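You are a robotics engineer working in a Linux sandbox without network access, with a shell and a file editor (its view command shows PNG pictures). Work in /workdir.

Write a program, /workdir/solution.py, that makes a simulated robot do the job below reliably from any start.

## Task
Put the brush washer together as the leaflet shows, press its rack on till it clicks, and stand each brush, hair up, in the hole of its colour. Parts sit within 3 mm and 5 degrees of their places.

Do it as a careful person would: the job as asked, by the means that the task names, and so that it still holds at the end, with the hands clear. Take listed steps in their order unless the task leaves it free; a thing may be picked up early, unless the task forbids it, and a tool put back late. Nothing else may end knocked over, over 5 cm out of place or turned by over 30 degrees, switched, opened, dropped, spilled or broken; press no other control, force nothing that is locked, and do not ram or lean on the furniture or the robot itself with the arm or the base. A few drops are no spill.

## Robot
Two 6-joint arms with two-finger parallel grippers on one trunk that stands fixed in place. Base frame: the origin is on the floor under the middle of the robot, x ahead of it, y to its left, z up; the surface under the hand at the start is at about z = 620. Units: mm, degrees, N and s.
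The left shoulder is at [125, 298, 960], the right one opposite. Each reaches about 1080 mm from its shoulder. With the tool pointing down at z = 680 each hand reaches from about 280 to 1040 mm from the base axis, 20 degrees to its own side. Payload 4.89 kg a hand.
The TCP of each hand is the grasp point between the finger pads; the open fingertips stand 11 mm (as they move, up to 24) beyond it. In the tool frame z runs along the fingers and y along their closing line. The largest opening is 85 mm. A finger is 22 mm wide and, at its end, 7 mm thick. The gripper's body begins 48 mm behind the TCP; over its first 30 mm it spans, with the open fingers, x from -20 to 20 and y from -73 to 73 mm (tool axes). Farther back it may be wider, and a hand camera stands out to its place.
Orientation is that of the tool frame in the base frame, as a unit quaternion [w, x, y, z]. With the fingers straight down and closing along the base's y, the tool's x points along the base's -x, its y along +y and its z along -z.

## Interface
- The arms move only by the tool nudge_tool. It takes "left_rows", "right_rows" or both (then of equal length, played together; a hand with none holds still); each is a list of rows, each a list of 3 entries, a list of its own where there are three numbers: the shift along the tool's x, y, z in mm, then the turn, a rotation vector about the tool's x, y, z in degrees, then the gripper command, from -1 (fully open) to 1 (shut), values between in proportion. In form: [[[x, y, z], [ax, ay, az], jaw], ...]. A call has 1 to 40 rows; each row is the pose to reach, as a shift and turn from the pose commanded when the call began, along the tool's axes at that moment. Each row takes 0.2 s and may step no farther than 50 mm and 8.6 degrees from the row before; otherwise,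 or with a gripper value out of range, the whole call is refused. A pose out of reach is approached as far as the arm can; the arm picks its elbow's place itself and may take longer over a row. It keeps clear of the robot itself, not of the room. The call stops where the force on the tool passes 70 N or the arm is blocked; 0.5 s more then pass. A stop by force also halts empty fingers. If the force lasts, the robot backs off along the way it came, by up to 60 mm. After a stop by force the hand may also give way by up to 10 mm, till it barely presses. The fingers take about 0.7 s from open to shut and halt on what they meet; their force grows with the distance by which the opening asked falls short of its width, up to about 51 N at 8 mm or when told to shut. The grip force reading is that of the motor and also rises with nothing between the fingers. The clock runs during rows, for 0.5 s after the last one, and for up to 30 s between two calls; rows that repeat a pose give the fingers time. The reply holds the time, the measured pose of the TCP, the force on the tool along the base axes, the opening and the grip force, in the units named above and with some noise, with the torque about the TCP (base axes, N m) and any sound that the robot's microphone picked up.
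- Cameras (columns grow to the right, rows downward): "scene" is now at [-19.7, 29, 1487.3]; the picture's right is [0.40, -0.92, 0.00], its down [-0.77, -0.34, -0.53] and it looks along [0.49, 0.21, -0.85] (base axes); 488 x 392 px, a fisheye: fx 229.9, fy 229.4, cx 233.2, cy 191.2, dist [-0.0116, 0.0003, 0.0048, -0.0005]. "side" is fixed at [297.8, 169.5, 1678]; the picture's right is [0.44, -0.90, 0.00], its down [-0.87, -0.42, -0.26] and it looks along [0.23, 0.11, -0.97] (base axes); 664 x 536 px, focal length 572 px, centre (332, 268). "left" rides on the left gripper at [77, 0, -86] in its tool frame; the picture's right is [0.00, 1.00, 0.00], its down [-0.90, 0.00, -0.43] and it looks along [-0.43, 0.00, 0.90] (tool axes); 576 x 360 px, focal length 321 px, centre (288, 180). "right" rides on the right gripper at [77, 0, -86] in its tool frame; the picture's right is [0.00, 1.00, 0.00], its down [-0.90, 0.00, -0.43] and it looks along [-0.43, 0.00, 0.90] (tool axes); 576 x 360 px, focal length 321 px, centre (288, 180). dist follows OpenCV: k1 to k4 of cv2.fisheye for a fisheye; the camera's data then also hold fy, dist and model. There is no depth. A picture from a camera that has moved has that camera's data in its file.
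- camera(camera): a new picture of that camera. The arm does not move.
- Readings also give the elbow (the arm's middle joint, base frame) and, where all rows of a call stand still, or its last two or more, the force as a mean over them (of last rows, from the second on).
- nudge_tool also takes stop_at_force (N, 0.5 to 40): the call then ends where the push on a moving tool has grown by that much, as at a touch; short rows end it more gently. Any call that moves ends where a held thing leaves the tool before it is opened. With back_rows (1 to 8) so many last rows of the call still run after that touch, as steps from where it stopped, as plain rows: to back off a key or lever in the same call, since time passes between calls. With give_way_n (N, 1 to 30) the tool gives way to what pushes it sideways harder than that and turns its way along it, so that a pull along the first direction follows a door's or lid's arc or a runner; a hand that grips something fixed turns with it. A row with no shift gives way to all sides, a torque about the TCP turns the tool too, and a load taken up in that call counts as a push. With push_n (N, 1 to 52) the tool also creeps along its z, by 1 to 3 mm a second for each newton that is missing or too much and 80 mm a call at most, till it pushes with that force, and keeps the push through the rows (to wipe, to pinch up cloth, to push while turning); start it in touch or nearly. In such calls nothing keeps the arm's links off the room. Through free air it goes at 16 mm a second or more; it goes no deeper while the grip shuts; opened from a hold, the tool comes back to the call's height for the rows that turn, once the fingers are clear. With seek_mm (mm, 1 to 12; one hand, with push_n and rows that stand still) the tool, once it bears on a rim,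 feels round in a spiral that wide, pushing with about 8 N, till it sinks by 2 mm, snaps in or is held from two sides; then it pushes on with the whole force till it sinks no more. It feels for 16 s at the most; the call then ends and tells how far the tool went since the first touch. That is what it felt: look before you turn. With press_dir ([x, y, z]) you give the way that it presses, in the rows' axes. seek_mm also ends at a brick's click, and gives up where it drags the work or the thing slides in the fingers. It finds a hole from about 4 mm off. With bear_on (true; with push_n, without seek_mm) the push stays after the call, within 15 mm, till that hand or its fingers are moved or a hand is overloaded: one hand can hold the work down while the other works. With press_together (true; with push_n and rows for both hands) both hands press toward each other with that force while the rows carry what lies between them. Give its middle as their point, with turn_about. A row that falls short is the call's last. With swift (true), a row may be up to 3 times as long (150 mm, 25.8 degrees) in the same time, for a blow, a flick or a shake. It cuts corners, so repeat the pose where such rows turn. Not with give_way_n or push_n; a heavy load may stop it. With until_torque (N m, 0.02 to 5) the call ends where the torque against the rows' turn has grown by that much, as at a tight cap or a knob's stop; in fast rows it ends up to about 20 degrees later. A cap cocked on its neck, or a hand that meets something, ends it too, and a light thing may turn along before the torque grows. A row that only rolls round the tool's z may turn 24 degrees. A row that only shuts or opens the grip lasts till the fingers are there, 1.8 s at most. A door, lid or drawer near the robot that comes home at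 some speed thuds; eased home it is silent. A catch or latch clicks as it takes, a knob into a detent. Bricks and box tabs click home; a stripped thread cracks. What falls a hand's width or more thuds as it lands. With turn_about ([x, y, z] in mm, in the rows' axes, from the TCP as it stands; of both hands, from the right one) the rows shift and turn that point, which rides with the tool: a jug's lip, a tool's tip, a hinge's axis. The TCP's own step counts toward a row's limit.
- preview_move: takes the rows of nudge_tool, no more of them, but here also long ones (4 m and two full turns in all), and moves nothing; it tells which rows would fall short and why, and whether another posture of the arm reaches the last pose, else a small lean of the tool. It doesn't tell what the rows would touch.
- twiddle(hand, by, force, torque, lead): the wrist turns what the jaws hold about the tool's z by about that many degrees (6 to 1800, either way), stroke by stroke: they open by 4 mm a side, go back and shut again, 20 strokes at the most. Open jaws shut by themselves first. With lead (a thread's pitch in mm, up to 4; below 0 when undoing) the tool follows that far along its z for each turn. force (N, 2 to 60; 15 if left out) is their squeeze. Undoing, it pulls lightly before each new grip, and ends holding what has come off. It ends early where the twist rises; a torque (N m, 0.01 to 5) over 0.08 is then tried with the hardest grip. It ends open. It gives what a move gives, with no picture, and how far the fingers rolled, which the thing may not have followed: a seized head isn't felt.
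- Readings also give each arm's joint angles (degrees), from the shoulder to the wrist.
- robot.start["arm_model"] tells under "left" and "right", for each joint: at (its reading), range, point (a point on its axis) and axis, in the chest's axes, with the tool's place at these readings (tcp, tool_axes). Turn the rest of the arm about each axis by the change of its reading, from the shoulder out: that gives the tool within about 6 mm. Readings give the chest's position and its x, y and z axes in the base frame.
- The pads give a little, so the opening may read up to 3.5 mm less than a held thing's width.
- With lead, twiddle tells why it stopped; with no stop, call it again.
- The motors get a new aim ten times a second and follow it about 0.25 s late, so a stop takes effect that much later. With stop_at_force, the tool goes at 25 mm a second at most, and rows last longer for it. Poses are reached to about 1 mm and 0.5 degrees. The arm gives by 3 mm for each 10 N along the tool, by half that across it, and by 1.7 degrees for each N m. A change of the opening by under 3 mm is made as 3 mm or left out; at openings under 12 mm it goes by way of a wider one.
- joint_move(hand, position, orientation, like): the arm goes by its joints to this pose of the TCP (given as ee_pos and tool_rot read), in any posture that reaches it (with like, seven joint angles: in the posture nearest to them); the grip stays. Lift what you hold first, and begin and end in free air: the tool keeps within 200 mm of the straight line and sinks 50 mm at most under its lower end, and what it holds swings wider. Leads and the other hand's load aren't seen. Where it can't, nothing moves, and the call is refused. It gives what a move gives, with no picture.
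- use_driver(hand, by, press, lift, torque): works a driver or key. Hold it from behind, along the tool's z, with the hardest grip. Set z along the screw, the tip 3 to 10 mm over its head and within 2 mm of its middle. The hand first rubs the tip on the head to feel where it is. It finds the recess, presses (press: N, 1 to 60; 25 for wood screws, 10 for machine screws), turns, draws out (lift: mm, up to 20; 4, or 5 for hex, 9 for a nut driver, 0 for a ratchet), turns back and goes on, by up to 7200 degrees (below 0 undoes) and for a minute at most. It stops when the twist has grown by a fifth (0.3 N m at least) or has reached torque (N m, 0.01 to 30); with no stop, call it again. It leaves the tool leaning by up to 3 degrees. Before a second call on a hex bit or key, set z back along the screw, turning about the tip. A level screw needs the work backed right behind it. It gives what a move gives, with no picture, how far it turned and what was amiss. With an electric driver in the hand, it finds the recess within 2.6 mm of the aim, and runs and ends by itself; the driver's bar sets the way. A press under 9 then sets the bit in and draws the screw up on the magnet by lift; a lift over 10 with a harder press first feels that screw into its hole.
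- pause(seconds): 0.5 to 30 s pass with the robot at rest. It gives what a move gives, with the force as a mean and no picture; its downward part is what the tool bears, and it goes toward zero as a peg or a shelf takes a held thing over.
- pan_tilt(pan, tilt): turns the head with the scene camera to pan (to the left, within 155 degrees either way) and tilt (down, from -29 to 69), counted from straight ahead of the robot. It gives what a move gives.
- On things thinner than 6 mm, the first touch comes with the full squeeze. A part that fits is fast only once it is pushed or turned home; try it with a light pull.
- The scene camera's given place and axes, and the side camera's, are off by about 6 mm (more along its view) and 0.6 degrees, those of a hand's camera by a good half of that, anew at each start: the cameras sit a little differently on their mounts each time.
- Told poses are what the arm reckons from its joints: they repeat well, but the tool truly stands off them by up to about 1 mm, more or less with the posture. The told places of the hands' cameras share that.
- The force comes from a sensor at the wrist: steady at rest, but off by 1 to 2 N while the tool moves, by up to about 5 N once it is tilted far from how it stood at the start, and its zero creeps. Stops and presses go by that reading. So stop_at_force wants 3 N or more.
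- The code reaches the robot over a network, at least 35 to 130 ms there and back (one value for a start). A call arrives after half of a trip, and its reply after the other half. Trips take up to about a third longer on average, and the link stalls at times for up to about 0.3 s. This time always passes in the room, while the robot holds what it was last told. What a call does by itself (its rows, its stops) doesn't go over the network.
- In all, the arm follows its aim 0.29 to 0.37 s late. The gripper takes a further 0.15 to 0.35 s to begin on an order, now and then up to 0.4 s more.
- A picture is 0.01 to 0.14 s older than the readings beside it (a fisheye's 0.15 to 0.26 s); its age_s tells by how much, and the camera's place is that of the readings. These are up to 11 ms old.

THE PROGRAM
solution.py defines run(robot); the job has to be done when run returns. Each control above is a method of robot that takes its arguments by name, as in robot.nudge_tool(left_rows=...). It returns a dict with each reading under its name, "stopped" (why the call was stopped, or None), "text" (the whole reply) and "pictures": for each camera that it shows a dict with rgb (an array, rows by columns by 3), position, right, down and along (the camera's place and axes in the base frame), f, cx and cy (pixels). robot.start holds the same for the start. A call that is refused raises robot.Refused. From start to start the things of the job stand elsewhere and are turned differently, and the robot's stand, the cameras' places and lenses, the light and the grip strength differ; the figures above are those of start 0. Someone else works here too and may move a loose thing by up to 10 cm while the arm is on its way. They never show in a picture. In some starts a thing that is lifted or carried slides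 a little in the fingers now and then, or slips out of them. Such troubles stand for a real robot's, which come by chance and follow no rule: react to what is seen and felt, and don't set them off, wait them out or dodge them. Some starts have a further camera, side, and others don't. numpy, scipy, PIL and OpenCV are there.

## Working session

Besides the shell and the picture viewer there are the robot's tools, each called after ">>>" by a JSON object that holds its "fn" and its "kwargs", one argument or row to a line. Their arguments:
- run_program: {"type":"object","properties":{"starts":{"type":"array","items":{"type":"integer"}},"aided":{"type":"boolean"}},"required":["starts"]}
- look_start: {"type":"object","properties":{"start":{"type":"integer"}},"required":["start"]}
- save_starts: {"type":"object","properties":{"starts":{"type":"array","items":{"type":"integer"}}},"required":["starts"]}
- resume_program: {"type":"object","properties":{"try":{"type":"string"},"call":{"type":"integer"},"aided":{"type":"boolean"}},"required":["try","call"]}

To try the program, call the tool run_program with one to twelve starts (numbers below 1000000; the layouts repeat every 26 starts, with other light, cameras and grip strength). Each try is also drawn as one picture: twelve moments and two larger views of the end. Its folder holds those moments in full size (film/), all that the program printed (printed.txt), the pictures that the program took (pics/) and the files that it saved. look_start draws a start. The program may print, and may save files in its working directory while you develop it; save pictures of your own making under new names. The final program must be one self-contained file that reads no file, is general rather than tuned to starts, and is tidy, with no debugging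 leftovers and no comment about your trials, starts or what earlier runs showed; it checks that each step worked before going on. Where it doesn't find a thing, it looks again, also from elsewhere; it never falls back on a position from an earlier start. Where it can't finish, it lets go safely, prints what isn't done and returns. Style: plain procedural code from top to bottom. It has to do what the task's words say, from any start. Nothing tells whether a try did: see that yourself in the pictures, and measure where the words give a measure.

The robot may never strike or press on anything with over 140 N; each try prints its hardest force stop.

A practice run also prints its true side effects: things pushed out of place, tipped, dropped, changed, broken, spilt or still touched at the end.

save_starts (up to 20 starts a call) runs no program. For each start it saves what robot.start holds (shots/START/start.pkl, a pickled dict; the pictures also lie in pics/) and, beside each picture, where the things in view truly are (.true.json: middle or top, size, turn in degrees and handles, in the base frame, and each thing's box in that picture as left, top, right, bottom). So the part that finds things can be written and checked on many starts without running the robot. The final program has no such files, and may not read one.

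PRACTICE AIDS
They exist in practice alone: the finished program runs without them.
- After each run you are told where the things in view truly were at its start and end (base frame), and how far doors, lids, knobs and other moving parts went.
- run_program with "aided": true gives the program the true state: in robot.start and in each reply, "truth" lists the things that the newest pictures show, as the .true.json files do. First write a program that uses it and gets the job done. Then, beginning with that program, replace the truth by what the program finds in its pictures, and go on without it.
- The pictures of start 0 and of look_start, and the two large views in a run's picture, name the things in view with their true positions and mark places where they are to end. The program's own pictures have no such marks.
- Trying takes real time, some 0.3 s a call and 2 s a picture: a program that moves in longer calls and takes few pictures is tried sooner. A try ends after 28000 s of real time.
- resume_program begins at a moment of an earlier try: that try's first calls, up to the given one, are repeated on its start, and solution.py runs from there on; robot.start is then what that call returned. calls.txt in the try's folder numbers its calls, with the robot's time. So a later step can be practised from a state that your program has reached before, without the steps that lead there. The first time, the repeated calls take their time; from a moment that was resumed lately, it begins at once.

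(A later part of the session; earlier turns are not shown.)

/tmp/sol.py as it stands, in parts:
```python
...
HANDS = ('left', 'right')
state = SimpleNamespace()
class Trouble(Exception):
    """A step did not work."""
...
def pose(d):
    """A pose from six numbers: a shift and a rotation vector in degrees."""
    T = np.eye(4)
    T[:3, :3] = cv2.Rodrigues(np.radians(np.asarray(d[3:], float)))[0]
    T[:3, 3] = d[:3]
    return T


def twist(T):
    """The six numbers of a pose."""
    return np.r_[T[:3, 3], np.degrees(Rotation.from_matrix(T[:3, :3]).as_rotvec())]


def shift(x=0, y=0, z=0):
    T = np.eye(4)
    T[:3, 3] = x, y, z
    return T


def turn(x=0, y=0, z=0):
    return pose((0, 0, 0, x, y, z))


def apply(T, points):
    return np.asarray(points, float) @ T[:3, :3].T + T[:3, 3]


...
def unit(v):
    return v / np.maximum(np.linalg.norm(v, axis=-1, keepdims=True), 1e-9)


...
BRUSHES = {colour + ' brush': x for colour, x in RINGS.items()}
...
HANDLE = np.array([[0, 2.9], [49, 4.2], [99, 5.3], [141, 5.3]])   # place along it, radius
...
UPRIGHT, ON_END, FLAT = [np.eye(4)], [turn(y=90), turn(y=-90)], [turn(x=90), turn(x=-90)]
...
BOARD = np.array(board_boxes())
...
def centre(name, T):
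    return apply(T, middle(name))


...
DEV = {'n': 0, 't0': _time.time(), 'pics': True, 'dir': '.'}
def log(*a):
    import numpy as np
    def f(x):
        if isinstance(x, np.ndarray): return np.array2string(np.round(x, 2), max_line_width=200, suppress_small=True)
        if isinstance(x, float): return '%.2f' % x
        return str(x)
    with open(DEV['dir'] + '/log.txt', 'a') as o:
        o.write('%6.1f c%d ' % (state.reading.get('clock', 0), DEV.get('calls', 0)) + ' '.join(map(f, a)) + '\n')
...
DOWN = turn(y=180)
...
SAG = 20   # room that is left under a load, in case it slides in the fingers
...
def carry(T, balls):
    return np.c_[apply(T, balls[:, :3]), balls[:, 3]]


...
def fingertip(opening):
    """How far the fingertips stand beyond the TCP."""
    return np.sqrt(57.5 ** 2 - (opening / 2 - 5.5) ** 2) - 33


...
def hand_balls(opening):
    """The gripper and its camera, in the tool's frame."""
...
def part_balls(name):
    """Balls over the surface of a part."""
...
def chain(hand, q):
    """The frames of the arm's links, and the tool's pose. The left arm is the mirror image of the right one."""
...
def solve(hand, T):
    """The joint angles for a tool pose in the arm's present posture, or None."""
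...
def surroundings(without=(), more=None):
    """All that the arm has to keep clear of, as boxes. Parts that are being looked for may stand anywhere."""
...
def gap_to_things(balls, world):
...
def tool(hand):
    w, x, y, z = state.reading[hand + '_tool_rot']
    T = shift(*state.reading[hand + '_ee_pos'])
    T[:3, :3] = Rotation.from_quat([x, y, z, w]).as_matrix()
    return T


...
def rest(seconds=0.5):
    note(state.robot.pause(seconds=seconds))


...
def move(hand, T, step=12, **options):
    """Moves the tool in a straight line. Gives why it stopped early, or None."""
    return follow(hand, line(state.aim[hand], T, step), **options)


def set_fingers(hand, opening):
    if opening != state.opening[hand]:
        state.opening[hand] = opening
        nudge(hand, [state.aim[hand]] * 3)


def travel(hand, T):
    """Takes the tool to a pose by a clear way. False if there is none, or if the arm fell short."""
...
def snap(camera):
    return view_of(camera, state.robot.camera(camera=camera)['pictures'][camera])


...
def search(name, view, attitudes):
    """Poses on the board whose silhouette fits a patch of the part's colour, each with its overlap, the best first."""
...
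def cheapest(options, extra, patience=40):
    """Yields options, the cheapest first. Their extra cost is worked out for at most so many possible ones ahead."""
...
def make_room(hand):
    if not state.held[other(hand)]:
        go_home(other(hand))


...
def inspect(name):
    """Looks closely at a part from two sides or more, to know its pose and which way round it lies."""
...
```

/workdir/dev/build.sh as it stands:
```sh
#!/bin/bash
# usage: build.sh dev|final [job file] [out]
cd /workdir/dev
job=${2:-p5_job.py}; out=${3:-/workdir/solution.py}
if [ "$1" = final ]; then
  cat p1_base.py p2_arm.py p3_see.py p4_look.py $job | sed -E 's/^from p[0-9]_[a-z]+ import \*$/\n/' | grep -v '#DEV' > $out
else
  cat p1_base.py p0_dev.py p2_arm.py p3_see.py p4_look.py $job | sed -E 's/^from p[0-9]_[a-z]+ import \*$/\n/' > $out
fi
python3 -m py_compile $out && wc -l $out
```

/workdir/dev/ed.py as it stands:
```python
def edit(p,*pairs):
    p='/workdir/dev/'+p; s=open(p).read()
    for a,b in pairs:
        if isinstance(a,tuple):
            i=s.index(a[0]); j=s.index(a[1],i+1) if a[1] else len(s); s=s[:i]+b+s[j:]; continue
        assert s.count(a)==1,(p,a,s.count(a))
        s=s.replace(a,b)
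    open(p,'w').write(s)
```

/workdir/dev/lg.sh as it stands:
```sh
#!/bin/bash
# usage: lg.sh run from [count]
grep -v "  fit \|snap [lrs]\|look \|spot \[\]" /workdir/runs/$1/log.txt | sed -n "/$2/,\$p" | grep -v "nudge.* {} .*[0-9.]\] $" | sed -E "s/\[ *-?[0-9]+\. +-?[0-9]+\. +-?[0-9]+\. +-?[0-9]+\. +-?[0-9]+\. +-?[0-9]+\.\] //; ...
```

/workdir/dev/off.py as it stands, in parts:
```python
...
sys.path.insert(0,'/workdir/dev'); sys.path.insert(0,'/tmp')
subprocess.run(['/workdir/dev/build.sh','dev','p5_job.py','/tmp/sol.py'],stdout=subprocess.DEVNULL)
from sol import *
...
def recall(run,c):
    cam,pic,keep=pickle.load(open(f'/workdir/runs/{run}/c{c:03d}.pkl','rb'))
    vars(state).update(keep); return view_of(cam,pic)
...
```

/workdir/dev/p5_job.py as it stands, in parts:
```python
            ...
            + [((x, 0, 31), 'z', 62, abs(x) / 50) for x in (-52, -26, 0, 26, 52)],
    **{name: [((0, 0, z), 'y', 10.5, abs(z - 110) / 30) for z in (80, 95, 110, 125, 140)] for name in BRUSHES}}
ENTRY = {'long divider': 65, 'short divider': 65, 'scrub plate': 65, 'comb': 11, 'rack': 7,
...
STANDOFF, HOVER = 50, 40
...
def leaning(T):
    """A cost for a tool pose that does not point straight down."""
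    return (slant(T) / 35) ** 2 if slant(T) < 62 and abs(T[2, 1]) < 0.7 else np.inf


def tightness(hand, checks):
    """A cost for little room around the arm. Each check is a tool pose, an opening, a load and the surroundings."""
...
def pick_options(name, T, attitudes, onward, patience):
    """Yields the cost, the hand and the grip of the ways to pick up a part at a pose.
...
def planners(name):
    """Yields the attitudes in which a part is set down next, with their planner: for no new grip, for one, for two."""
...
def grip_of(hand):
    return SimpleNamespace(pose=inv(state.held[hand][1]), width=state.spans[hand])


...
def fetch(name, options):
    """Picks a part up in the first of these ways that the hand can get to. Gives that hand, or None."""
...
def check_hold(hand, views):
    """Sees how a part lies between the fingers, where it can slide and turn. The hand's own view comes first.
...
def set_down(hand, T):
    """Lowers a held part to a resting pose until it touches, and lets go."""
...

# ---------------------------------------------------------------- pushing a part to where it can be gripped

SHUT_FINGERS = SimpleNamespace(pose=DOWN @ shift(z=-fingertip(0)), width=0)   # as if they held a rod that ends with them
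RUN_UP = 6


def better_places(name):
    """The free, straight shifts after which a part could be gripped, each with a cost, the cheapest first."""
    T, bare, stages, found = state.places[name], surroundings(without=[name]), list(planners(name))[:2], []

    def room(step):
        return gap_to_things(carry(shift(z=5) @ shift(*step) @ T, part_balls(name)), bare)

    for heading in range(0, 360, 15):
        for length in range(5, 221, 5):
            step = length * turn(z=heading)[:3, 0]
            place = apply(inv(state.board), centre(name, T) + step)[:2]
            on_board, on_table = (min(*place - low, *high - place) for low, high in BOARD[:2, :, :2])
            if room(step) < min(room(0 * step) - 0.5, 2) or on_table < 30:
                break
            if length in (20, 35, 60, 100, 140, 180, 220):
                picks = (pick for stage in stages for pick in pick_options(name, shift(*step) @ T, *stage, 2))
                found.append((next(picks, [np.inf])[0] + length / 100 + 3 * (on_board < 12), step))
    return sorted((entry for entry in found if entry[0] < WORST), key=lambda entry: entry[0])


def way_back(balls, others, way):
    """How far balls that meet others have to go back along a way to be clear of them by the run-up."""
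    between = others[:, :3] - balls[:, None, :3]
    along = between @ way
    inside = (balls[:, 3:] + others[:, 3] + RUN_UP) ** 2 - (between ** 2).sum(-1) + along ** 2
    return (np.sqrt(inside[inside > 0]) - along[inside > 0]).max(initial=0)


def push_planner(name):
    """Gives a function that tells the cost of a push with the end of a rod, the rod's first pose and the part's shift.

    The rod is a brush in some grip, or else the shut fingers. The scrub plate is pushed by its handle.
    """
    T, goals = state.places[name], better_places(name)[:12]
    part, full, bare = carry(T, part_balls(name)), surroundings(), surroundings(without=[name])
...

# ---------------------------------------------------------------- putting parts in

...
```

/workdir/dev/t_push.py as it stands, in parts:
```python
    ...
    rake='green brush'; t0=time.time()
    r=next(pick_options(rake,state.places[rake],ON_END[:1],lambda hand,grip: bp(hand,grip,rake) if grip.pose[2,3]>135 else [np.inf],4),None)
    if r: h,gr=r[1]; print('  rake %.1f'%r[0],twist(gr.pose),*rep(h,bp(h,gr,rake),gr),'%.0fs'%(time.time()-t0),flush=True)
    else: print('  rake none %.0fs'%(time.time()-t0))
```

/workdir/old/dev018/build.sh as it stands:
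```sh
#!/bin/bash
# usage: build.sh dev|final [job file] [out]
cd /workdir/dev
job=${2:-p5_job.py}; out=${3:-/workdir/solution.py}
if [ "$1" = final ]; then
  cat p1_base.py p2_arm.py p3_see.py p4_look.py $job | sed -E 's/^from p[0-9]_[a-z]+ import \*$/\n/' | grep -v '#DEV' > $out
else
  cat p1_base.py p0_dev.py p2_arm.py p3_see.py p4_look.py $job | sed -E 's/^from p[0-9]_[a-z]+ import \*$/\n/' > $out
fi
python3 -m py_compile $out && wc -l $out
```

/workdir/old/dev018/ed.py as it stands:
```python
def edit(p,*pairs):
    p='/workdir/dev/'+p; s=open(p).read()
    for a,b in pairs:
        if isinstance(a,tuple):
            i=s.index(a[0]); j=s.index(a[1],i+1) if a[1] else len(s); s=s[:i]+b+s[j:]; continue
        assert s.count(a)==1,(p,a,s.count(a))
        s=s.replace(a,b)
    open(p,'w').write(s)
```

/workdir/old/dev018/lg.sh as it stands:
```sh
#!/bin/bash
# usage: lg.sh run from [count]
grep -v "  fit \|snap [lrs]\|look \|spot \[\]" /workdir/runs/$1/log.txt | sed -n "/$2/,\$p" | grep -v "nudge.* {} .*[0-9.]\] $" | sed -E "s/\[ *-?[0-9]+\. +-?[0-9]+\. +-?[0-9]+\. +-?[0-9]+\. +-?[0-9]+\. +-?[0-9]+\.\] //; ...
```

```bash
cd /workdir/dev; cat > e1.py <<'EOF'
import re
from ed import edit
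s=open('p5_job.py').read()
a=s.index("# ---------------------------------------------------------------- pushing a part"); b=s.index("# ---------------------------------------------------------------- putting parts in")
s=s[:a]+'''# ---------------------------------------------------------------- pushing a part to where it can be gripped

SHUT_FINGERS = SimpleNamespace(pose=DOWN @ shift(z=-fingertip(0)), width=0)   # as if they held a rod that ends with them
RUN_UP, LONGEST_PUSH = 6, 85


def pick_cost(name, T, stages):
    return next((cost for stage in stages for cost, _ in pick_options(name, T, *stage, 2)), np.inf)


def better_places(name):
    """The free, straight shifts after which a part could be gripped, each with a cost, the cheapest first."""
    T, bare, stages, found = state.places[name], surroundings(without=[name]), list(planners(name))[:2], []

    def room(step):
        return gap_to_things(carry(shift(z=5) @ shift(*step) @ T, part_balls(name)), bare)

    for heading in range(0, 360, 15):
        for length in range(5, 261, 5):
            step = length * (state.board @ turn(z=heading))[:3, 0]
            place = apply(inv(state.board), centre(name, T) + step)[:2]
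            on_board, on_table = (min(*place - low, *high - place) for low, high in BOARD[:2, :, :2])
            if room(step) < min(room(0 * step) - 0.5, 2) or on_table < 25:
                break
            if length in (20, 35, 60, 100, 140, 180, 220, 260):
                found.append((pick_cost(name, shift(*step) @ T, stages) + length / 100 + 3 * (on_board < 12), step))
    return sorted((entry for entry in found if entry[0] < np.inf), key=lambda entry: entry[0])


def way_back(balls, others, way):
    """How far balls that meet others have to go back along a way to be clear of them by the run-up."""
    between = others[:, :3] - balls[:, None, :3]
    along = between @ way
    inside = (balls[:, 3:] + others[:, 3] + RUN_UP) ** 2 - (between ** 2).sum(-1) + along ** 2
    return (np.sqrt(inside[inside > 0]) - along[inside > 0]).max(initial=0)


def push_planner(name):
    """Gives a function that tells the cost of a push with the end of a rod, the rod's first pose and the part's shift.

    The rod is a brush in some grip, or else the shut fingers. The scrub plate is pushed by its handle.
    """
    T, full, bare = state.places[name], surroundings(), surroundings(without=[name])
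    goals = [(cost, step * min(LONGEST_PUSH / np.linalg.norm(step), 1)) for cost, step in better_places(name)[:12]]
    part, by_handle = carry(T, part_balls(name)), name == 'scrub plate' and T[2, 2] > 0.9
    aim = apply(T, [0, 26.4, 15]) if by_handle else np.r_[centre(name, T)[:2], part[:, 2].min() + 2]

    def best_push(hand, grip, rake=None):
        rod = part_balls(rake) if rake else carry(grip.pose, hand_balls(0)[hand_balls(0)[:, 2] > 0])
        options = []
        for heading, lean, roll in itertools.product(range(0, 360, 10), (0, 15, 30, 45, 60, 72, 80), range(0, 360, 45)):
            R = turn(z=heading) @ turn(y=lean) @ turn(z=roll)
            R = shift(*aim - [0, 0, (apply(R, rod[:, :3])[:, 2] - rod[:, 3]).min()]) @ R
            for beyond in (50, 40, 30, 20) if by_handle else [0]:
                U = shift(*-beyond * R[:2, 2]) @ R
                if leaning(U @ grip.pose) < np.inf and solve(hand, U @ grip.pose) is not None:
                    options += [(cost + leaning(U @ grip.pose) - beyond / 10, (U, step)) for cost, step in goals
                                if abs(unit(step) @ R[:3, 2]) < (0.2 if by_handle else 0.55)]

        def first_pose(U, step):
            return shift(*-unit(step) * way_back(carry(U, rod), part, unit(step))) @ U

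        def extra(option):
            start, way = first_pose(*option), option[1] + RUN_UP * unit(option[1])
            stations = [(shift(z=up) @ start, full) for up in (0, HOVER)]
            stations += [(shift(*way * k / 5) @ start, bare) for k in range(5, 0, -1)]
            if any(gap_to_things(carry(U, rod), world) < 0.5 for U, world in stations):
                return np.inf
            return tightness(hand, [(U @ grip.pose, grip.width, None, world) for U, world in stations])

        cost, option = next(cheapest(sorted(options, key=lambda entry: entry[0])[:4000], extra, 10), (np.inf, None))
        return (cost, first_pose(*option), option[1]) if option else [cost]

    return best_push


def push(hand, name, start, step):
    """Lowers the shut fingers, or the brush that they hold, beside a part and pushes it along."""
    P, run_up = start @ (grip_of(hand) if state.held[hand] else SHUT_FINGERS).pose, RUN_UP * unit(step)
    log('push', hand, name, twist(inv(state.board) @ start), step) #DEV
    make_room(hand)
    set_fingers(hand, 0)
    if not travel(hand, shift(z=HOVER) @ P) or move(hand, P, 3, stop_at_force=5):
        raise Trouble(f'the {hand} hand could not get down beside the {name}')
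    move(hand, shift(*run_up + step) @ P, 4, stop_at_force=5)
    state.places[name] = shift(*(tool(hand) - P)[:2, 3] - run_up[:2]) @ state.places[name]
    move(hand, shift(*-run_up) @ state.aim[hand], 4)
    move(hand, shift(z=HOVER + SAG) @ state.aim[hand], 5, stop_at_force=10)


def rake_in(name, rake, best_push):
    """Pushes a part with the butt of a brush until it can be gripped, and puts the brush back."""
    def onward(hand, grip):
        return best_push(hand, grip, rake) if grip.pose[2, 3] > HANDLE[-1, 0] else [np.inf]

    inspect(rake)
    T = state.places[rake]
    hand = fetch(rake, itertools.islice(pick_options(rake, T, ON_END[:1], onward, 6), 4))
    if not hand:
        raise Trouble(f'there was no way to pick up the {name}')
    rest()
    check_hold(hand, [snap(hand)])
    for _ in range(5):
        cost, *plan = best_push(hand, grip_of(hand), rake)
        if not plan:
            break
        push(hand, name, *plan)
        inspect(name)
        if pick_cost(name, state.places[name], list(planners(name))[:2]) < np.inf:
            break
        best_push = push_planner(name)
    set_down(hand, T)


def bring_within_reach(name):
    """Pushes a part that cannot be gripped where it is: with the shut fingers, or else with a brush as a rake."""
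    best_push, rakes = push_planner(name), [brush for brush in BRUSHES if brush not in state.done + [name]]
    cost, *plan, hand = min(([*best_push(hand, SHUT_FINGERS), hand] for hand in HANDS), key=lambda entry: entry[0])
    if plan:
        push(hand, name, *plan)
    elif rakes:
        rake_in(name, rakes[-1], best_push)
    else:
        raise Trouble(f'there was no way to pick up the {name}')


'''+s[b:]
open('p5_job.py','w').write(s)
edit('p5_job.py',
("""abs(z - 110) / 30) for z in (80, 95, 110, 125, 140)] for name in BRUSHES}}""", """abs(z - 110) / 30) for z in (80, 95, 110, 125)] + [((0, 0, 152), 'y', 9, 4)]
       for name in BRUSHES}}"""))
EOF
python3 e1.py; sed -i 's/grip.pose\[2,3\]>135 else \[np.inf\],4/grip.pose[2,3]>141 else [np.inf],6/; s/twist(gr.pose),/twist(gr.pose),gr.cost,/' t_push.py
(timeout 560 python3 t_push.py 8 14 > /tmp/a.txt 2>&1 &); sleep 3; timeout 560 python3 t_push.py 17 19; cat /tmp/a.txt
```

```text
17 goals [(np.float64(4.8), 18.0, 30.0), (np.float64(5.2), 97.0, 26.0), (np.float64(5.5), 140.0, 0.0), (np.float64(5.8), -17.0, 30.0), (np.float64(5.8), 180.0, 0.0), (np.float64(5.9), -25.0, 25.0), (np.float64(6.1), 135.0, 36.0), (np.float64(6.1), 220.0, -0.0), (np.float64(6.4), 100.0, -0.0), (np.float64(6.5), 30.0, 17.0), (np.float64(7.2), 97.0, -26.0), (np.float64(7.4), 0.0, 20.0), (np.float64(7.5), 10.0, 17.0), (np.float64(7.6), -52.0, 30.0)] 33 103s
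  bare left cost 10.1 rod [-124.  115.    8.] z [0.41 0.29 0.87] step [30. 17.  0.] slant 30 [ -70.   37.  156.  164.   85. -127.] 3s
  bare right none 2s
  rake 12.4 [ -8.39   0.   153.33 136.87   0.   116.9 ] 4.292927799690711 left cost 6.8 rod [-64. 127.   0.] z [ 0.95 -0.08  0.31] step [-17.  30.   0.] slant 9 [-53.  37. 147. 193.  88. 167.] 5s
19 goals [(np.float64(8.4), -0.0, -180.0), (np.float64(8.9), -36.0, -135.0), (np.float64(10.1), -30.0, -52.0), (np.float64(10.7), -0.0, -220.0), (np.float64(11.5), -34.0, -9.0), (np.float64(11.7), -42.0, -42.0), (np.float64(11.8), -30.0, -18.0), (np.float64(12.1), -35.0, 0.0), (np.float64(12.2), -34.0, 9.0), (np.float64(13.0), 0.0, 180.0), (np.float64(13.8), -42.0, 42.0), (np.float64(14.0), -25.0, -25.0), (np.float64(14.4), -26.0, -97.0), (np.float64(14.6), 0.0, 100.0)] 22 130s
  bare left cost 12.5 rod [-139.  222.   10.] z [0.5  0.5  0.71] step [ -0. -85.   0.] slant 45 [-96.  39. 146. 141.  94. 131.] 1s
  bare right none 3s
  rake 17.1 [ -8.39   0.   153.33 136.87   0.   116.9 ] 4.292927799690711 left cost 11.4 rod [-139.  222.    4.] z [0.5  0.5  0.71] step [ -0. -85.   0.] slant 53 [ -52.   38.  154.  181.  142. -114.] 4s
8 goals [(np.float64(9.9), -220.0, 0.0)] 1 96s
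  bare left none 0s
  bare right none 0s
  rake 19.4 [-15.58   0.   159.94   0.   117.     0.  ] 7.161316678025187 right cost 10.1 rod [114. 420.  18.] z [-0.17 -0.97  0.17] step [-85.   0.   0.] slant 46 [ 43.  94.  18. 155. 107. 121.] 14s
14 goals [(np.float64(12.8), -220.0, 0.0)] 1 85s
  bare left none 0s
  bare right none 0s
  rake 22.2 [-15.58   0.   159.94   0.   117.     0.  ] 7.161316678025187 right cost 13.0 rod [114. 418.  18.] z [-0.17 -0.97  0.17] step [-85.   0.   0.] slant 46 [ 43.  93.  19. 155. 107. 121.] 14s
```

```bash
cd /workdir/dev; ./build.sh dev
```

```text
1915 /workdir/solution.py
```

>>> {"fn": "run_program", "kwargs": {
  "starts": [138,144,147,149]
}}

```text
start 138: the program ran to its end; ended at 1352 s after 272 calls; force stops 0; side effects: none; picture: runs/023_start138/film.png
truly, at the start (base frame, mm): long divider middle [768.0, 290.0, 672.0], turned 180.0 degrees; short divider middle [683.0, 290.0, 672.0], turned -90.0 degrees; scrub plate middle [758.0, 473.0, 670.0], turned 122.0 degrees; wiper comb middle [501.0, 170.0, 635.0], turned -3.0 degrees; flat wash brush middle [655.0, -221.0, 649.0], turned -90.0 degrees; stippling brush middle [655.0, -159.0, 649.0], turned -90.0 degrees; pointed brush middle [655.0, -281.0, 649.0], turned -90.0 degrees; brush rack middle [787.0, -356.0, 646.0], turned -150.0 degrees; brush basin middle [688.0, 50.0, 664.0], turned -90.0 degrees; washer parts board middle [688.0, 50.0, 635.0], turned -90.0 degrees; brush washer leaflet middle [1013.0, 4.0, 753.0], turned -89.0 degrees; top plan chest drawer middle [769.0, 50.0, 532.0], slid to 0.0 (shut 0.0, open 613.0)
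truly, at the end (base frame, mm): long divider middle [658.0, 47.0, 674.0], turned -90.0 degrees; short divider middle [659.0, -2.0, 674.0], turned -90.0 degrees; scrub plate middle [758.0, 473.0, 670.0], turned 122.0 degrees; wiper comb middle [501.0, 170.0, 635.0], turned -3.0 degrees; flat wash brush middle [655.0, -221.0, 649.0], turned -90.0 degrees; stippling brush middle [655.0, -159.0, 649.0], turned -90.0 degrees; pointed brush middle [655.0, -281.0, 649.0], turned -90.0 degrees; brush rack middle [787.0, -356.0, 646.0], turned -150.0 degrees
truly, parts that move: top plan chest drawer slides from 0 (shut) to 613 (open) mm: 0 at the start, 0 to 0 on the way, 0 at the end; second plan chest drawer slides from 0 (shut) to 613 (open) mm: 0 at the start, 0 to 0 on the way, 0 at the end; third plan chest drawer slides from 0 (shut) to 613 (open) mm: 0 at the start, 0 to 0 on the way, 0 at the end
Trying again, since there was no way to pick up the scrub plate.
Trying again, since there was no way to pick up the scrub plate.
Trying again, since there was no way to pick up the scrub plate.
Trying again, since there was no way to pick up the scrub plate.
Trying again, since there was no way to pick up the scrub plate.
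Trying again, since there was no way to pick up the scrub plate.
Trying again, since there was no way to pick up the scrub plate.
Trying again, since there was no way to pick up the scrub plate.
Trying again, since there was no way to pick up the scrub plate.
Trying again, since there was no way to pick up the scrub plate.
Stopping, since the scrub plate could not be put in its place.
Not in place: scrub plate, comb, rack, red brush, yellow brush, green brush.

start 144: the program ran to its end; ended at 1547 s after 520 calls; force stops 0; side effects: none; picture: runs/023_start144/film.png
truly, at the start (base frame, mm): long divider middle [768.0, 290.0, 672.0], turned 180.0 degrees; short divider middle [683.0, 290.0, 672.0], turned -90.0 degrees; scrub plate middle [754.0, 464.0, 670.0], turned 144.0 degrees; wiper comb middle [605.0, 204.0, 644.0], turned 100.0 degrees; flat wash brush middle [655.0, -221.0, 649.0], turned -90.0 degrees; stippling brush middle [655.0, -159.0, 649.0], turned -90.0 degrees; pointed brush middle [655.0, -281.0, 649.0], turned -90.0 degrees; brush rack middle [850.0, -280.0, 646.0], turned 0.0 degrees; brush basin middle [688.0, 50.0, 664.0], turned -90.0 degrees; washer parts board middle [688.0, 50.0, 635.0], turned -90.0 degrees
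truly, at the end (base frame, mm): long divider middle [658.0, 48.0, 674.0], turned -90.0 degrees; short divider middle [658.0, -1.0, 674.0], turned -90.0 degrees; scrub plate middle [657.0, 104.0, 675.0], turned -90.0 degrees; wiper comb middle [658.0, 95.0, 702.0], turned 90.0 degrees; flat wash brush middle [771.0, 103.0, 740.0], turned -79.0 degrees; stippling brush middle [772.0, 50.0, 740.0], turned -101.0 degrees; pointed brush middle [771.0, -3.0, 740.0], turned -78.0 degrees; brush rack middle [771.0, 51.0, 667.0], turned -90.0 degrees
truly, parts that move: top plan chest drawer slides from 0 (shut) to 613 (open) mm: 0 at the start, 0 to 0 on the way, 0 at the end; second plan chest drawer slides from 0 (shut) to 613 (open) mm: 0 at the start, 0 to 0 on the way, 0 at the end; third plan chest drawer slides from 0 (shut) to 613 (open) mm: 0 at the start, 0 to 0 on the way, 0 at the end
The washer is assembled and the brushes stand in it.

start 147: the program ran to its end; ended at 1570 s after 514 calls; force stops 0; side effects: none; picture: runs/023_start147/film.png
truly, at the start (base frame, mm): long divider middle [301.0, 714.0, 672.0], turned -135.0 degrees; short divider middle [241.0, 653.0, 672.0], turned -45.0 degrees; scrub plate middle [174.0, 815.0, 670.0], turned -9.0 degrees; wiper comb middle [262.0, 538.0, 644.0], turned -46.0 degrees; flat wash brush middle [583.0, 273.0, 649.0], turned -45.0 degrees; stippling brush middle [540.0, 317.0, 649.0], turned -45.0 degrees; pointed brush middle [626.0, 231.0, 649.0], turned -45.0 degrees; brush rack middle [664.0, 420.0, 646.0], turned -39.0 degrees
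truly, at the end (base frame, mm): long divider middle [395.0, 465.0, 674.0], turned -45.0 degrees; short divider middle [430.0, 429.0, 674.0], turned 135.0 degrees; scrub plate middle [356.0, 504.0, 675.0], turned -45.0 degrees; wiper comb middle [362.0, 498.0, 702.0], turned -45.0 degrees; flat wash brush middle [436.0, 582.0, 740.0], turned 146.0 degrees; stippling brush middle [474.0, 551.0, 739.0], turned 123.0 degrees; pointed brush middle [509.0, 509.0, 740.0], turned -34.0 degrees; brush rack middle [473.0, 546.0, 667.0], turned -45.0 degrees; dryer switch middle [565.0, -733.0, 798.0], slid to 0.0 (shut 0.0, open 12.0); hair dryer middle [548.0, -773.0, 778.0], turned -135.0 degrees
truly, parts that move: top plan chest drawer slides from 0 (shut) to 613 (open) mm: 0 at the start, 0 to 0 on the way, 0 at the end; second plan chest drawer slides from 0 (shut) to 613 (open) mm: 0 at the start, 0 to 0 on the way, 0 at the end; third plan chest drawer slides from 0 (shut) to 613 (open) mm: 0 at the start, 0 to 0 on the way, 0 at the end; dryer switch slides from 0 (shut) to 12 (open) mm: 0 at the start, 0 to 0 on the way, 0 at the end
The washer is assembled and the brushes stand in it.

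start 149: the program ran to its end; ended at 1954 s after 724 calls; force stops 0; side effects: washer wiper on the floor; picture: runs/023_start149/film.png
truly, at the start (base frame, mm): long divider middle [301.0, 714.0, 672.0], turned -135.0 degrees; short divider middle [241.0, 653.0, 672.0], turned -45.0 degrees; scrub plate middle [68.0, 710.0, 670.0], turned -53.0 degrees; wiper comb middle [228.0, 479.0, 644.0], turned 46.0 degrees; flat wash brush middle [583.0, 273.0, 649.0], turned -45.0 degrees; stippling brush middle [540.0, 317.0, 649.0], turned -45.0 degrees; pointed brush middle [626.0, 231.0, 649.0], turned -45.0 degrees; brush rack middle [785.0, 381.0, 643.0], turned -27.0 degrees
truly, at the end (base frame, mm): long divider middle [396.0, 465.0, 674.0], turned -45.0 degrees; short divider middle [430.0, 430.0, 674.0], turned 135.0 degrees; scrub plate middle [354.0, 504.0, 675.0], turned -45.0 degrees; wiper comb middle [-64.0, 251.0, 7.0], turned 34.0 degrees; flat wash brush middle [583.0, 273.0, 649.0], turned -45.0 degrees; stippling brush middle [540.0, 317.0, 649.0], turned -45.0 degrees; pointed brush middle [626.0, 231.0, 649.0], turned -45.0 degrees; brush rack middle [785.0, 381.0, 643.0], turned -27.0 degrees; dryer switch middle [565.0, -733.0, 798.0], slid to 0.0 (shut 0.0, open 12.0); hair dryer middle [548.0, -773.0, 778.0], turned -135.0 degrees
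truly, parts that move: top plan chest drawer slides from 0 (shut) to 613 (open) mm: 0 at the start, 0 to 0 on the way, 0 at the end; second plan chest drawer slides from 0 (shut) to 613 (open) mm: 0 at the start, 0 to 0 on the way, 0 at the end; third plan chest drawer slides from 0 (shut) to 613 (open) mm: 0 at the start, 0 to 0 on the way, 0 at the end; dryer switch slides from 0 (shut) to 12 (open) mm: 0 at the start, 0 to 0 on the way, 0 at the end
Trying again, since the comb could not be brought to a free place.
Trying again, since the comb slipped out of the fingers.
Trying again, since the comb could not be made out.
Trying again, since the comb could not be made out.
Trying again, since the comb could not be made out.
Trying again, since the comb could not be made out.
Trying again, since the comb could not be made out.
Trying again, since the comb could not be made out.
Trying again, since the comb could not be made out.
Trying again, since the comb could not be made out.
Stopping, since the comb could not be put in its place.
Not in place: comb, rack, red brush, yellow brush, green brush.
```

```bash
cd /workdir; dev/lg.sh 023_start138 "===== scrub" 16 200; echo; dev/lg.sh 023_start144 "===== scrub" 60 200
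```

```text
 318.8 c129 ===== scrub plate
 318.8 c129 seated? scrub plate [ 102.26 367.99 -8.06 -0.06 -0.54 -147.98]
 340.2 c135 inspect scrub plate 1 0.95 [ 70.96 422.94 0.01 -0.41 -0.66 -147.61]
 344.3 c138 inspect scrub plate 2 0.91 [ 71.39 423.25 -0.48 -0.2 -0.53 -147.6 ]
 344.3 c138 seated? scrub plate [ 102.35 368.75 -7.35 -0.41 -0.72 -147.76]
 381.3 c141 inspect green brush 1 1.00 [-130.52 -331.21 21.76 -1.41 92.86 1.4 ]
 397.7 c145 inspect green brush 2 1.00 [-131.31 -330.45 20.06 -0.02 89.83 -0.02]
 397.7 c145 TROUBLE there was no way to pick up the scrub plate
 397.7 c145 seated? scrub plate [ 102.35 368.75 -7.35 -0.41 -0.72 -147.76]
 439.7 c149 inspect scrub plate 1 0.96 [ 71.32 423.1 -0.56 -0.89 -0.53 -147.65]
 446.0 c152 inspect scrub plate 2 0.90 [ 71.59 423.47 -0.61 -0.38 -0.47 -147.58]
 446.0 c152 seated? scrub plate [ 102.55 368.97 -7.49 -0.59 -0.66 -147.74]
 483.1 c155 spot [('yel', 0.71), ('yel', 0.63)]
 483.1 c155 inspect green brush 1 1.00 [-131.15 -330.19 20.33 -0.54 91.24 0.54]
 499.6 c159 inspect green brush 2 1.00 [-131.17 -330.38 20.33 0.04 89.93 -0.07]
 499.6 c159 TROUBLE there was no way to pick up the scrub plate

 332.3 c123 ===== scrub plate
 332.3 c123 seated? scrub plate [ 97.66 360.94 -8.4 -0.22 0.1 -126.06]
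 354.7 c129 inspect scrub plate 1 0.95 [ 68.76 414.71 -0.33 -0.14 -0.7 -126.31]
 358.3 c132 inspect scrub plate 2 0.96 [ 68.74 414.65 -0.23 -0.25 -0.68 -126.29]
 358.3 c132 seated? scrub plate [ 97.66 360.63 -5.21 -0.46 -0.51 -126.24]
 401.6 c136 inspect green brush 1 1.00 [-131.33 -331.08 20.08 0.57 91.32 -0.59]
 418.1 c140 inspect green brush 2 0.97 [-131.72 -330.97 19.79 -0.07 89.95 0.03]
 418.1 c140 pick green brush right 20.93 [-12.37 0. 164.37 0. 135. 0. ] 27
 458.2 c147 nudge right 10 F6 off 0.50 0.20 [-2.1 0.5 0.2] 26.70 
 460.2 c148 nudge right 6 F4 off 0.40 0.20 [-1.4 -0.1 0.5] 26.70 
 460.2 c148 arrived [-0.39 -0.16 0.01 0.09 -0.11 -0.07]
 465.1 c150 nudge right 11 F30 off 0.10 0.10 [-2. 0.4 -0.2] 9.60 
 466.2 c152 hold? green brush 0.96 21.00
 466.2 c152 hold green brush [-0.27 -0.07 1.02 -0.06 -0.49 0.07]
 466.2 c152 push right scrub plate [116.68 416.22 16.95 59.34 18.62 -49.87] [-85. -0.23 0. ]
 487.1 c155 nudge right 14 F5 off 1.60 0.10 [ 0.2 -0.5 -0.6] 9.60 
 492.5 c156 nudge right 23 F5 off 0.90 0.10 [ 0.6 0.2 -1.8] 9.30 
 497.0 c158 nudge right 12 F10 off 0.40 0.10 [-0.1 -0.1 -1.7] 9.30 
 505.9 c161 inspect scrub plate 1 0.92 [ -1.9 425.13 -0.58 -0.45 -0.71 -123.89]
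 512.7 c164 inspect scrub plate 2 0.87 [ -1.64 425.29 -1.1 -0. -0.69 -123.59]
 512.7 c164 push right scrub plate [ 40.75 452.02 16.13 54.04 28.04 -31.84] [-82.04 -22.22 0. ]
 556.8 c167 nudge right 14 F5 off 0.30 0.20 [-0.5 0.4 -1.1] 9.30 
 562.2 c168 nudge right 23 F5 off 0.50 0.20 [ 0.6 0.2 -1.5] 9.30 
 566.6 c170 nudge right 12 F10 off 0.60 0.20 [-0.2 -0.2 -0.8] 9.30 
 575.9 c173 inspect scrub plate 1 0.87 [ -74.94 413.58 -0.93 -0.33 -1.07 -131.19]
 581.9 c176 inspect scrub plate 2 0.86 [ -75.27 413.51 -0.97 -0.02 -0.91 -131.26]
 581.9 c176 push right scrub plate [-33.24 438.69 16.33 40.55 21.04 -33.31] [-57.91 -15.69 0. ]
 626.6 c179 nudge right 14 F5 off 0.50 0.30 [-0.6 0. -1. ] 9.30 
 630.8 c180 nudge right 17 F5 off 0.70 0.20 [ 0.3 -0.2 -0.5] 9.30 
 635.4 c182 nudge right 13 F10 off 0.60 0.10 [-0.2 0.9 -2.1] 9.30 
 644.7 c185 inspect scrub plate 1 0.97 [-123.01 406.19 -0.62 -0.12 -0.94 -139.19]
 656.4 c189 inspect scrub plate 2 0.94 [-122.97 406.62 -0.82 0.13 -0.37 -139.14]
 677.9 c193 hold? green brush 0.96 22.94
 677.9 c193 hold green brush [-1.57 0.07 0.52 0.18 -1.27 -0.2 ]
 681.4 c195 nudge right 7 F5 off 0.50 0.20 [-2.3 0.8 0.7] 9.30 
 685.4 c196 nudge right 25 F4 off 9.00 0.20 [-1. 0.4 1.1] 9.30 stopped in row 17
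 685.4 c196 stood [ 3.29 -0.29 -0.33 -0.16 -0.08 0.09]
 690.4 c199 seated? scrub plate [ -94.05 352.44 -5.09 -0.12 -0.22 -139.09]
 702.6 c203 inspect scrub plate 1 0.88 [-122.24 407.25 -0.67 -0.24 -0.89 -139.1 ]
 717.9 c207 inspect scrub plate 2 0.89 [-122.7 407.23 -0.54 -0.11 -0.61 -139.07]
 717.9 c207 seated? scrub plate [ -93.77 353.04 -4.81 -0.35 -0.47 -139.02]
 717.9 c207 pick scrub plate right 7.37 [ -4.15 26.4 81.08 -175.03 -0. 42.02] 24
 739.3 c214 nudge right 10 F6 off 0.30 0.20 [-0.4 0.6 0. ] 23.50 
 741.3 c215 nudge right 6 F4 off 0.40 0.10 [-1. 0.6 -0.4] 23.50 
 741.3 c215 arrived [ 0.31 -0.07 0.14 0.05 0.03 0.07]
 746.1 c217 nudge right 10 F30 off 0.30 0.20 [-0.7 -0.3 -2.2] 6.10 
 746.1 c217 goal scrub plate 0 1.16 0
 762.9 c225 washer basin 0.93 100.96
 762.9 c225 hold? scrub plate 0.93 84.71
 762.9 c225 hold scrub plate [ 0.7 0.01 -0.94 0.25 -0.17 -0.14]
 762.9 c225 offset [ 2. 0.84 104.72 0.39 -0.01 0.03]
 766.9 c227 nudge right 7 F6 off 0.80 0.20 [-2. 0.6 0.9] 6.10 
 768.0 c230 washer basin 0.91 110.42
 768.0 c230 hold? scrub plate 0.89 78.94
 768.0 c230 hold scrub plate [ 0.12 0.06 -0.26 0.14 -0.04 -0.03]
 768.0 c230 offset [ 1.32 0.17 71.26 0.04 -0.21 -0.02]
 770.2 c231 nudge right 4 F4 off 0.20 0.20 [-2.1 -0.1 0.4] 6.10 
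 770.2 c231 offset [ 0.31 -0.12 68.17 0.04 -0.21 -0.02]
 774.3 c232 nudge right 16 F4 off 0.50 0.20 [-1.6 0.7 -0.5] 6.10 
 777.5 c233 nudge right 12 F10 off 0.30 0.00 [-1.9 1. -0.1] 6.10 
```

```bash
cd /workdir; dev/lg.sh 023_start149 "===== comb" 60 220; echo; dev/lg.sh 023_start147 "===== comb" 50 200 | grep -E "push|inspect|pick|goal|====="
```

```text
 487.4 c175 ===== comb
 487.4 c175 seated? comb [106.42 -79.91 -59.86 0.62 -0.28 -88.66]
 496.2 c179 inspect comb 1 0.93 [-137.95 127.99 -0.36 0.31 -0.67 91.03]
 511.7 c183 inspect comb 2 0.93 [-137.39 126.98 0.59 -0.14 -0.5 91.14]
 511.7 c183 seated? comb [107.54 -83.2 -57.66 -0.41 -0.02 -89.24]
 511.7 c183 push left comb [-118.96 121.95 11.13 -23.42 56.8 40.56] [-30.25 -17.6 0. ]
 566.0 c188 nudge left 14 F5 off 0.20 0.20 [ 0. -0.5 1.2] 0.00 
 569.0 c189 nudge left 11 F5 off 0.30 0.20 [ 0.2 -0.1 0.3] 0.00 
 572.5 c191 nudge left 12 F10 off 23.50 0.10 [0. 0.2 0.1] 0.00 left hand out of reach, approached as far as the arm can: row 8 (row 8: the arm would meet the robot's body; short by 3.0 mm and 0.0 degrees)
 572.5 c191 seated? comb [141.35 -92.21 -57.56 -0.41 -0.02 -89.24]
 590.3 c196 inspect comb 1 0.74 [-149.34 125.9 51.49 -60.75 5.28 -65.01]
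 608.8 c199 inspect comb 2 0.97 [-180.32 122.85 2.11 81.1 -78.77 -60.96]
 608.8 c199 seated? comb [-150.49 79.35 -56.03 80.81 -78.96 -61.33]
 608.8 c199 pick comb left 23.04 [ 25.57 23.13 15. 84.92 -35.18 -35.18] 48
 639.1 c205 nudge left 10 F6 off 0.30 0.10 [ 0.9 0. -1.9] 48.40 
 641.1 c206 nudge left 6 F4 off 0.10 0.10 [ 0.8 -0.7 -1.7] 48.40 
 641.1 c206 arrived [-0.09 0.1 0.02 -0.02 -0.03 0.11]
 645.8 c208 nudge left 10 F30 off 0.30 0.10 [ 0.9 -0.5 -2.8] 29.90 
 645.8 c208 goal comb 1 9.03 [-50. 185. 82.9 -69.28 -69.28 -69.28]
 645.8 c208 no way left [-62.29 21.07 128.95 106.35 101.99 -12.28]
 645.8 c208 TROUBLE the comb could not be brought to a free place
 657.9 c209 nudge left 11 F25 off 0.30 0.20 [ 0.5 -0.9 -3.9] 29.90 
 657.9 c209 goal comb 1 9.07 [-50. 185. 82.9 -69.28 -69.28 -69.28]
 675.6 c211 nudge left 16 {} off 25.80 6.70 [ 0.2 -0.7 -1.6] 0.00 stopped in row 13: the held thing left the tool; the commanded pose is now the measured one
 675.6 c211 TROUBLE the comb slipped out of the fingers
 684.6 c212 nudge left 40 {} off 0.30 0.20 [ 0.4 -0.1 0.5] 0.00 heard: thud, thud
 703.5 c225 spot [('com', 0.59), ('com', 0.59), ('com', 0.58)]
 744.2 c240 spot [('com', 0.8), ('com', 0.79), ('com', 0.63), ('com', 0.61)]
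 748.7 c243 inspect comb 1 0.40 [ 195.84 -390.97 27.59 37.26 -23.82 147.57]
 766.0 c246 spot [('com', 0.73), ('com', 0.72), ('com', 0.69), ('com', 0.67)]
 770.6 c249 inspect comb 1 0.39 [ 197.77 -300.61 44.57 -5.61 -111.92 93.27]
 787.8 c252 spot [('com', 0.56), ('com', 0.55)]
 795.3 c255 spot [('com', 0.69), ('com', 0.65)]
 799.7 c258 inspect comb 1 0.43 [ 208.82 -321.38 42.4 -47.99 -96.27 69.26]
 818.1 c264 spot [('com', 0.69), ('com', 0.67), ('com', 0.66)]
 827.2 c267 inspect comb 1 0.52 [ 198.17 -302.56 53.04 106.03 -41.47 -63.75]
 844.2 c270 inspect comb 2 0.39 [ 207.82 -337.3 -3.84 60.3 -40.5 -64.86]
 857.1 c273 spot [('com', 0.56)]
 872.0 c276 spot [('com', 0.57)]
 880.9 c279 spot [('com', 0.76), ('com', 0.76)]
 893.6 c282 spot [('com', 0.57)]
 917.9 c288 spot [('com', 0.8), ('com', 0.79), ('com', 0.7), ('com', 0.7), ('com', 0.57), ('com', 0.57), ('com', 0.57), ('com', 0.56)]
 958.8 c301 spot [('com', 0.67), ('com', 0.67)]
 966.8 c304 spot [('com', 0.56), ('com', 0.56)]
 971.3 c307 spot [('rac', 0.85), ('rac', 0.85), ('rac', 0.78), ('rac', 0.78)]
 971.3 c307 inspect comb 1 0.88 [ 217.7 -321.79 3.05 77.97 -62.58 -49.8 ]
 990.3 c311 inspect comb 2 0.59 [ 216.52 -325.4 22.4 78.48 -56.25 -55.6 ]
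 990.3 c311 TROUBLE the comb could not be made out
 993.3 c312 nudge left 9 F25 off 0.50 0.00 [ 0.5 -0.2 1.3] 85.00 
1017.4 c327 inspect comb 1 0.67 [-174.32 -280.9 62.31 -98.06 -80.59 -24.3 ]
1035.2 c330 inspect comb 2 0.54 [-175.97 -138.81 142.65 6.8 -154.59 -39.63]
1169.7 c385 TROUBLE the comb could not be made out
1293.9 c441 TROUBLE the comb could not be made out
1305.0 c447 spot [('com', 0.61), ('com', 0.61)]
1315.1 c450 spot [('com', 0.72), ('com', 0.72)]
1329.5 c453 spot [('com', 0.6), ('com', 0.59)]
1384.4 c478 spot [('com', 0.6), ('com', 0.6), ('com', 0.6), ('com', 0.57)]
1429.4 c497 TROUBLE the comb could not be made out
1552.5 c553 TROUBLE the comb could not be made out
1563.7 c559 spot [('com', 0.6), ('com', 0.6)]

 489.8 c181 ===== comb
 508.3 c186 inspect comb 1 0.91 [-70.69 144.45 0.19 0.39 2.86 178.04]
 531.5 c191 inspect comb 2 0.90 [-70.67 145.29 0.01 -0.21 -0.85 178.27]
 569.5 c194 inspect green brush 1 1.00 [-130.05 -330.73 21.17 -0.86 92.14 0.88]
 587.5 c198 inspect green brush 2 0.97 [-130.72 -330.06 19.74 0.17 89.85 -0.21]
 587.5 c198 pick green brush left 13.01 [ -8.49 0. 152. 127.28 0. 127.28] 27
 618.6 c210 push left comb [-70.7 128.43 2.14 3.51 79.95 -4.18] [-14.15 14.14 0. ]
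 659.2 c221 inspect comb 1 0.89 [ -70.22 162.34 -0.58 0.58 -0.1 -172.31]
 668.0 c224 inspect comb 2 0.77 [ -70.91 162.21 -0.4 -0.07 0.51 -172.19]
 690.4 c228 inspect comb 3 0.83 [ -70.87 162.63 -0.71 0.21 0.18 -172.32]
 765.8 c243 inspect comb 1 0.89 [ -70.61 162.72 0.71 0.64 -1.39 -172.23]
 789.0 c248 inspect comb 2 0.91 [ -71.08 162.63 0.08 -0.05 0.36 -172.3 ]
 789.0 c248 pick comb left 5.25 [ -5.4 0. 29.62 177.78 0. 28.16] 17
 815.4 c258 goal comb 0 0.82 1
```

```bash
cd /workdir; grep -E " c2(09|10|11|12) nudge" runs/023_start149/log.txt | cut -c1-200; cd dev; cat > x1.py <<'EOF'
from t_plan import *
import glob
fs=sorted(glob.glob('/workdir/runs/023_start149/c2[12]*.pkl')); v=recall('023_start149',int(fs[0][-7:-4])); print(fs[0],apply(inv(state.board),state.last_seen['comb']))
# how far do loads stray in past runs
import re
for f in sorted(glob.glob('/workdir/runs/02[123]_*/log.txt')):
    run=f.split('/')[-2]; c=int(sorted(glob.glob(f'/workdir/runs/{run}/c*.pkl'))[-1][-7:-4]); recall(run,c); o=[]
    for l in open(f):
        m=re.search(r'c(\d+) nudge (\w+) (\d+) \{\} off .*\] ([\d.]+) \[([^]]*)\]',l)
        if m and float(m[4])>2:
            w=float(m[4]); q=np.array(m[5].split(),float); p=apply(inv(state.board),chain(m[2],q)[1][:3,3])
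            if any(abs(w-k)<1 for k in (3.8,6,8,10.5,30,33.9,62)) and (p[0]<-170 or abs(p[1])>450 or p[2]>300): o.append((int(m[1]),w,*p.round().astype(int).tolist()))
    print(run,o)
EOF
timeout 500 python3 x1.py
```

```text
 657.9 c209 nudge left 11 {'stop_at_force': 25} off 0.30 0.20 [ 0.5 -0.9 -3.9] 29.90 [  5.  20. 157. 144. 125. 158.] 
 672.5 c210 nudge left 29 {} off 0.70 0.30 [ 0.7 -0.9 -3.2] 29.90 [-38.  20. 136. 110. 111.  32.] 
 675.6 c211 nudge left 16 {} off 25.80 6.70 [ 0.2 -0.7 -1.6] 0.00 [-57.  21. 129. 103. 104. -10.] stopped in row 13 (left hand): the held thing left the tool; the commanded pose is now the measured on
 684.6 c212 nudge left 40 {} off 0.30 0.20 [ 0.4 -0.1  0.5] 0.00 [-63. -41. 135.  93.  90.  70.] heard: thud, thud
/workdir/runs/023_start149/c216.pkl [-65.17 184.11 134.73]
021_start106 [(532, 10.4, 72, 2, 339)]
021_start108 []
021_start114 [(355, 10.9, 80, 3, 340)]
021_start119 [(399, 10.4, 80, -1, 340)]
021_start124 [(364, 10.5, 74, 0, 340)]
021_start129 [(296, 34.0, 255, -604, 373), (297, 34.0, 196, -87, 591)]
022_start135 [(355, 10.4, 79, -1, 333)]
022_start136 [(250, 33.9, 268, -216, 464)]
022_start139 []
022_start141 [(341, 10.2, 79, -1, 335)]
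022_start142 []
022_start143 [(181, 8.1, 110, -53, 446), (339, 10.7, 77, 9, 365)]
023_start138 []
023_start144 [(153, 9.6, 214, -160, 550)]
023_start147 []
023_start149 [(207, 29.9, -201, 96, 17)]
```

```bash
cd /workdir; sed -n '205,216p' runs/023_start149/calls.txt | cut -c1-200; cat > solution.py <<'EOF'
def run(robot):
    for k in range(3):
        for cam in ('scene', 'left', 'side'):
            try:
                r = robot.camera(camera=cam)
            except robot.Refused:
                continue
            print(k, cam, [(t['name'], t['centre'], t.get('tilt')) for t in r.get('truth', []) if 'comb' in t['name']])
        print(robot.pause(seconds=0.5)['text'][-200:])
EOF
```

```text
205 639.1 s nudge_tool
206 641.1 s nudge_tool
207 643.0 s nudge_tool
208 645.8 s nudge_tool
209 657.9 s nudge_tool
210 672.5 s nudge_tool
211 675.6 s nudge_tool
212 684.6 s nudge_tool
213 685.8 s nudge_tool
214 687.9 s nudge_tool
215 689.0 s pause
216 689.1 s camera
```

>>> {"fn": "resume_program", "kwargs": {
  "try": "023_start149",
  "call": 211,
  "aided": true
}}

```text
start 149: the program ran to its end; ended at 680 s after 12 calls; force stops 0; side effects: washer wiper on the floor; picture: runs/024_start149/film.png
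truly, at the start (base frame, mm): long divider middle [301.0, 714.0, 672.0], turned -135.0 degrees; short divider middle [241.0, 653.0, 672.0], turned -45.0 degrees; scrub plate middle [68.0, 710.0, 670.0], turned -53.0 degrees; wiper comb middle [228.0, 479.0, 644.0], turned 46.0 degrees; flat wash brush middle [583.0, 273.0, 649.0], turned -45.0 degrees; stippling brush middle [540.0, 317.0, 649.0], turned -45.0 degrees; pointed brush middle [626.0, 231.0, 649.0], turned -45.0 degrees; brush rack middle [785.0, 381.0, 643.0], turned -27.0 degrees
truly, at the end (base frame, mm): long divider middle [396.0, 465.0, 674.0], turned -45.0 degrees; short divider middle [430.0, 430.0, 674.0], turned 135.0 degrees; scrub plate middle [354.0, 504.0, 675.0], turned -45.0 degrees; flat wash brush middle [583.0, 273.0, 649.0], turned -45.0 degrees; stippling brush middle [540.0, 317.0, 649.0], turned -45.0 degrees; pointed brush middle [626.0, 231.0, 649.0], turned -45.0 degrees; brush rack middle [785.0, 381.0, 643.0], turned -27.0 degrees; brush basin middle [415.0, 488.0, 664.0], turned -45.0 degrees; washer parts board middle [415.0, 488.0, 635.0], turned -45.0 degrees; top plan chest drawer middle [472.0, 545.0, 532.0], slid to 0.0 (shut 0.0, open 613.0); dryer switch middle [565.0, -733.0, 798.0], slid to 0.0 (shut 0.0, open 12.0); brush washer leaflet middle [641.0, 725.0, 753.0], turned -40.0 degrees; second plan chest drawer middle [472.0, 545.0, 431.0], slid to 0.0 (shut 0.0, open 613.0); hair dryer middle [548.0, -773.0, 778.0], turned -135.0 degrees
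truly, parts that move: top plan chest drawer slides from 0 (shut) to 613 (open) mm: 0 at the start, 0 to 0 on the way, 0 at the end; second plan chest drawer slides from 0 (shut) to 613 (open) mm: 0 at the start, 0 to 0 on the way, 0 at the end; third plan chest drawer slides from 0 (shut) to 613 (open) mm: 0 at the start, 0 to 0 on the way, 0 at the end; dryer switch slides from 0 (shut) to 12 (open) mm: 0 at the start, 0 to 0 on the way, 0 at the end
0 scene [('wiper comb', [95.0, 310.0, 298.0], 62)]
0 left [('wiper comb', [18.0, 278.0, 13.0], 104)]
0 side [('wiper comb', [-34.0, 268.0, 11.0], 123)]
.9, 0.0, 119.9, 105.1, 90.1, -24.9]
right_elbow: [-35.9, -368.0, 1371.1]
chest position: [0.0, -0.1, 959.8]
chest axes: [[1.0, 0.0, 0.0], [0.0, 1.0, 0.0], [0.0, 0.0, 1.0]]
head pan, tilt: [59.3, 43.3]
1 scene [('wiper comb', [-64.0, 251.0, 7.0], 104)]
1 left [('wiper comb', [-64.0, 251.0, 7.0], 104)]
1 side []
.9, 0.0, 119.9, 105.1, 90.1, -24.9]
right_elbow: [-35.9, -368.0, 1371.1]
chest position: [0.0, -0.1, 959.8]
chest axes: [[1.0, 0.0, 0.0], [0.0, 1.0, 0.0], [0.0, 0.0, 1.0]]
head pan, tilt: [59.3, 43.3]
2 scene []
2 left []
2 side []
.9, 0.0, 119.9, 105.1, 90.1, -24.9]
right_elbow: [-35.9, -368.0, 1371.1]
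chest position: [0.0, -0.1, 959.8]
chest axes: [[1.0, 0.0, 0.0], [0.0, 1.0, 0.0], [0.0, 0.0, 1.0]]
head pan, tilt: [59.3, 43.3]
```

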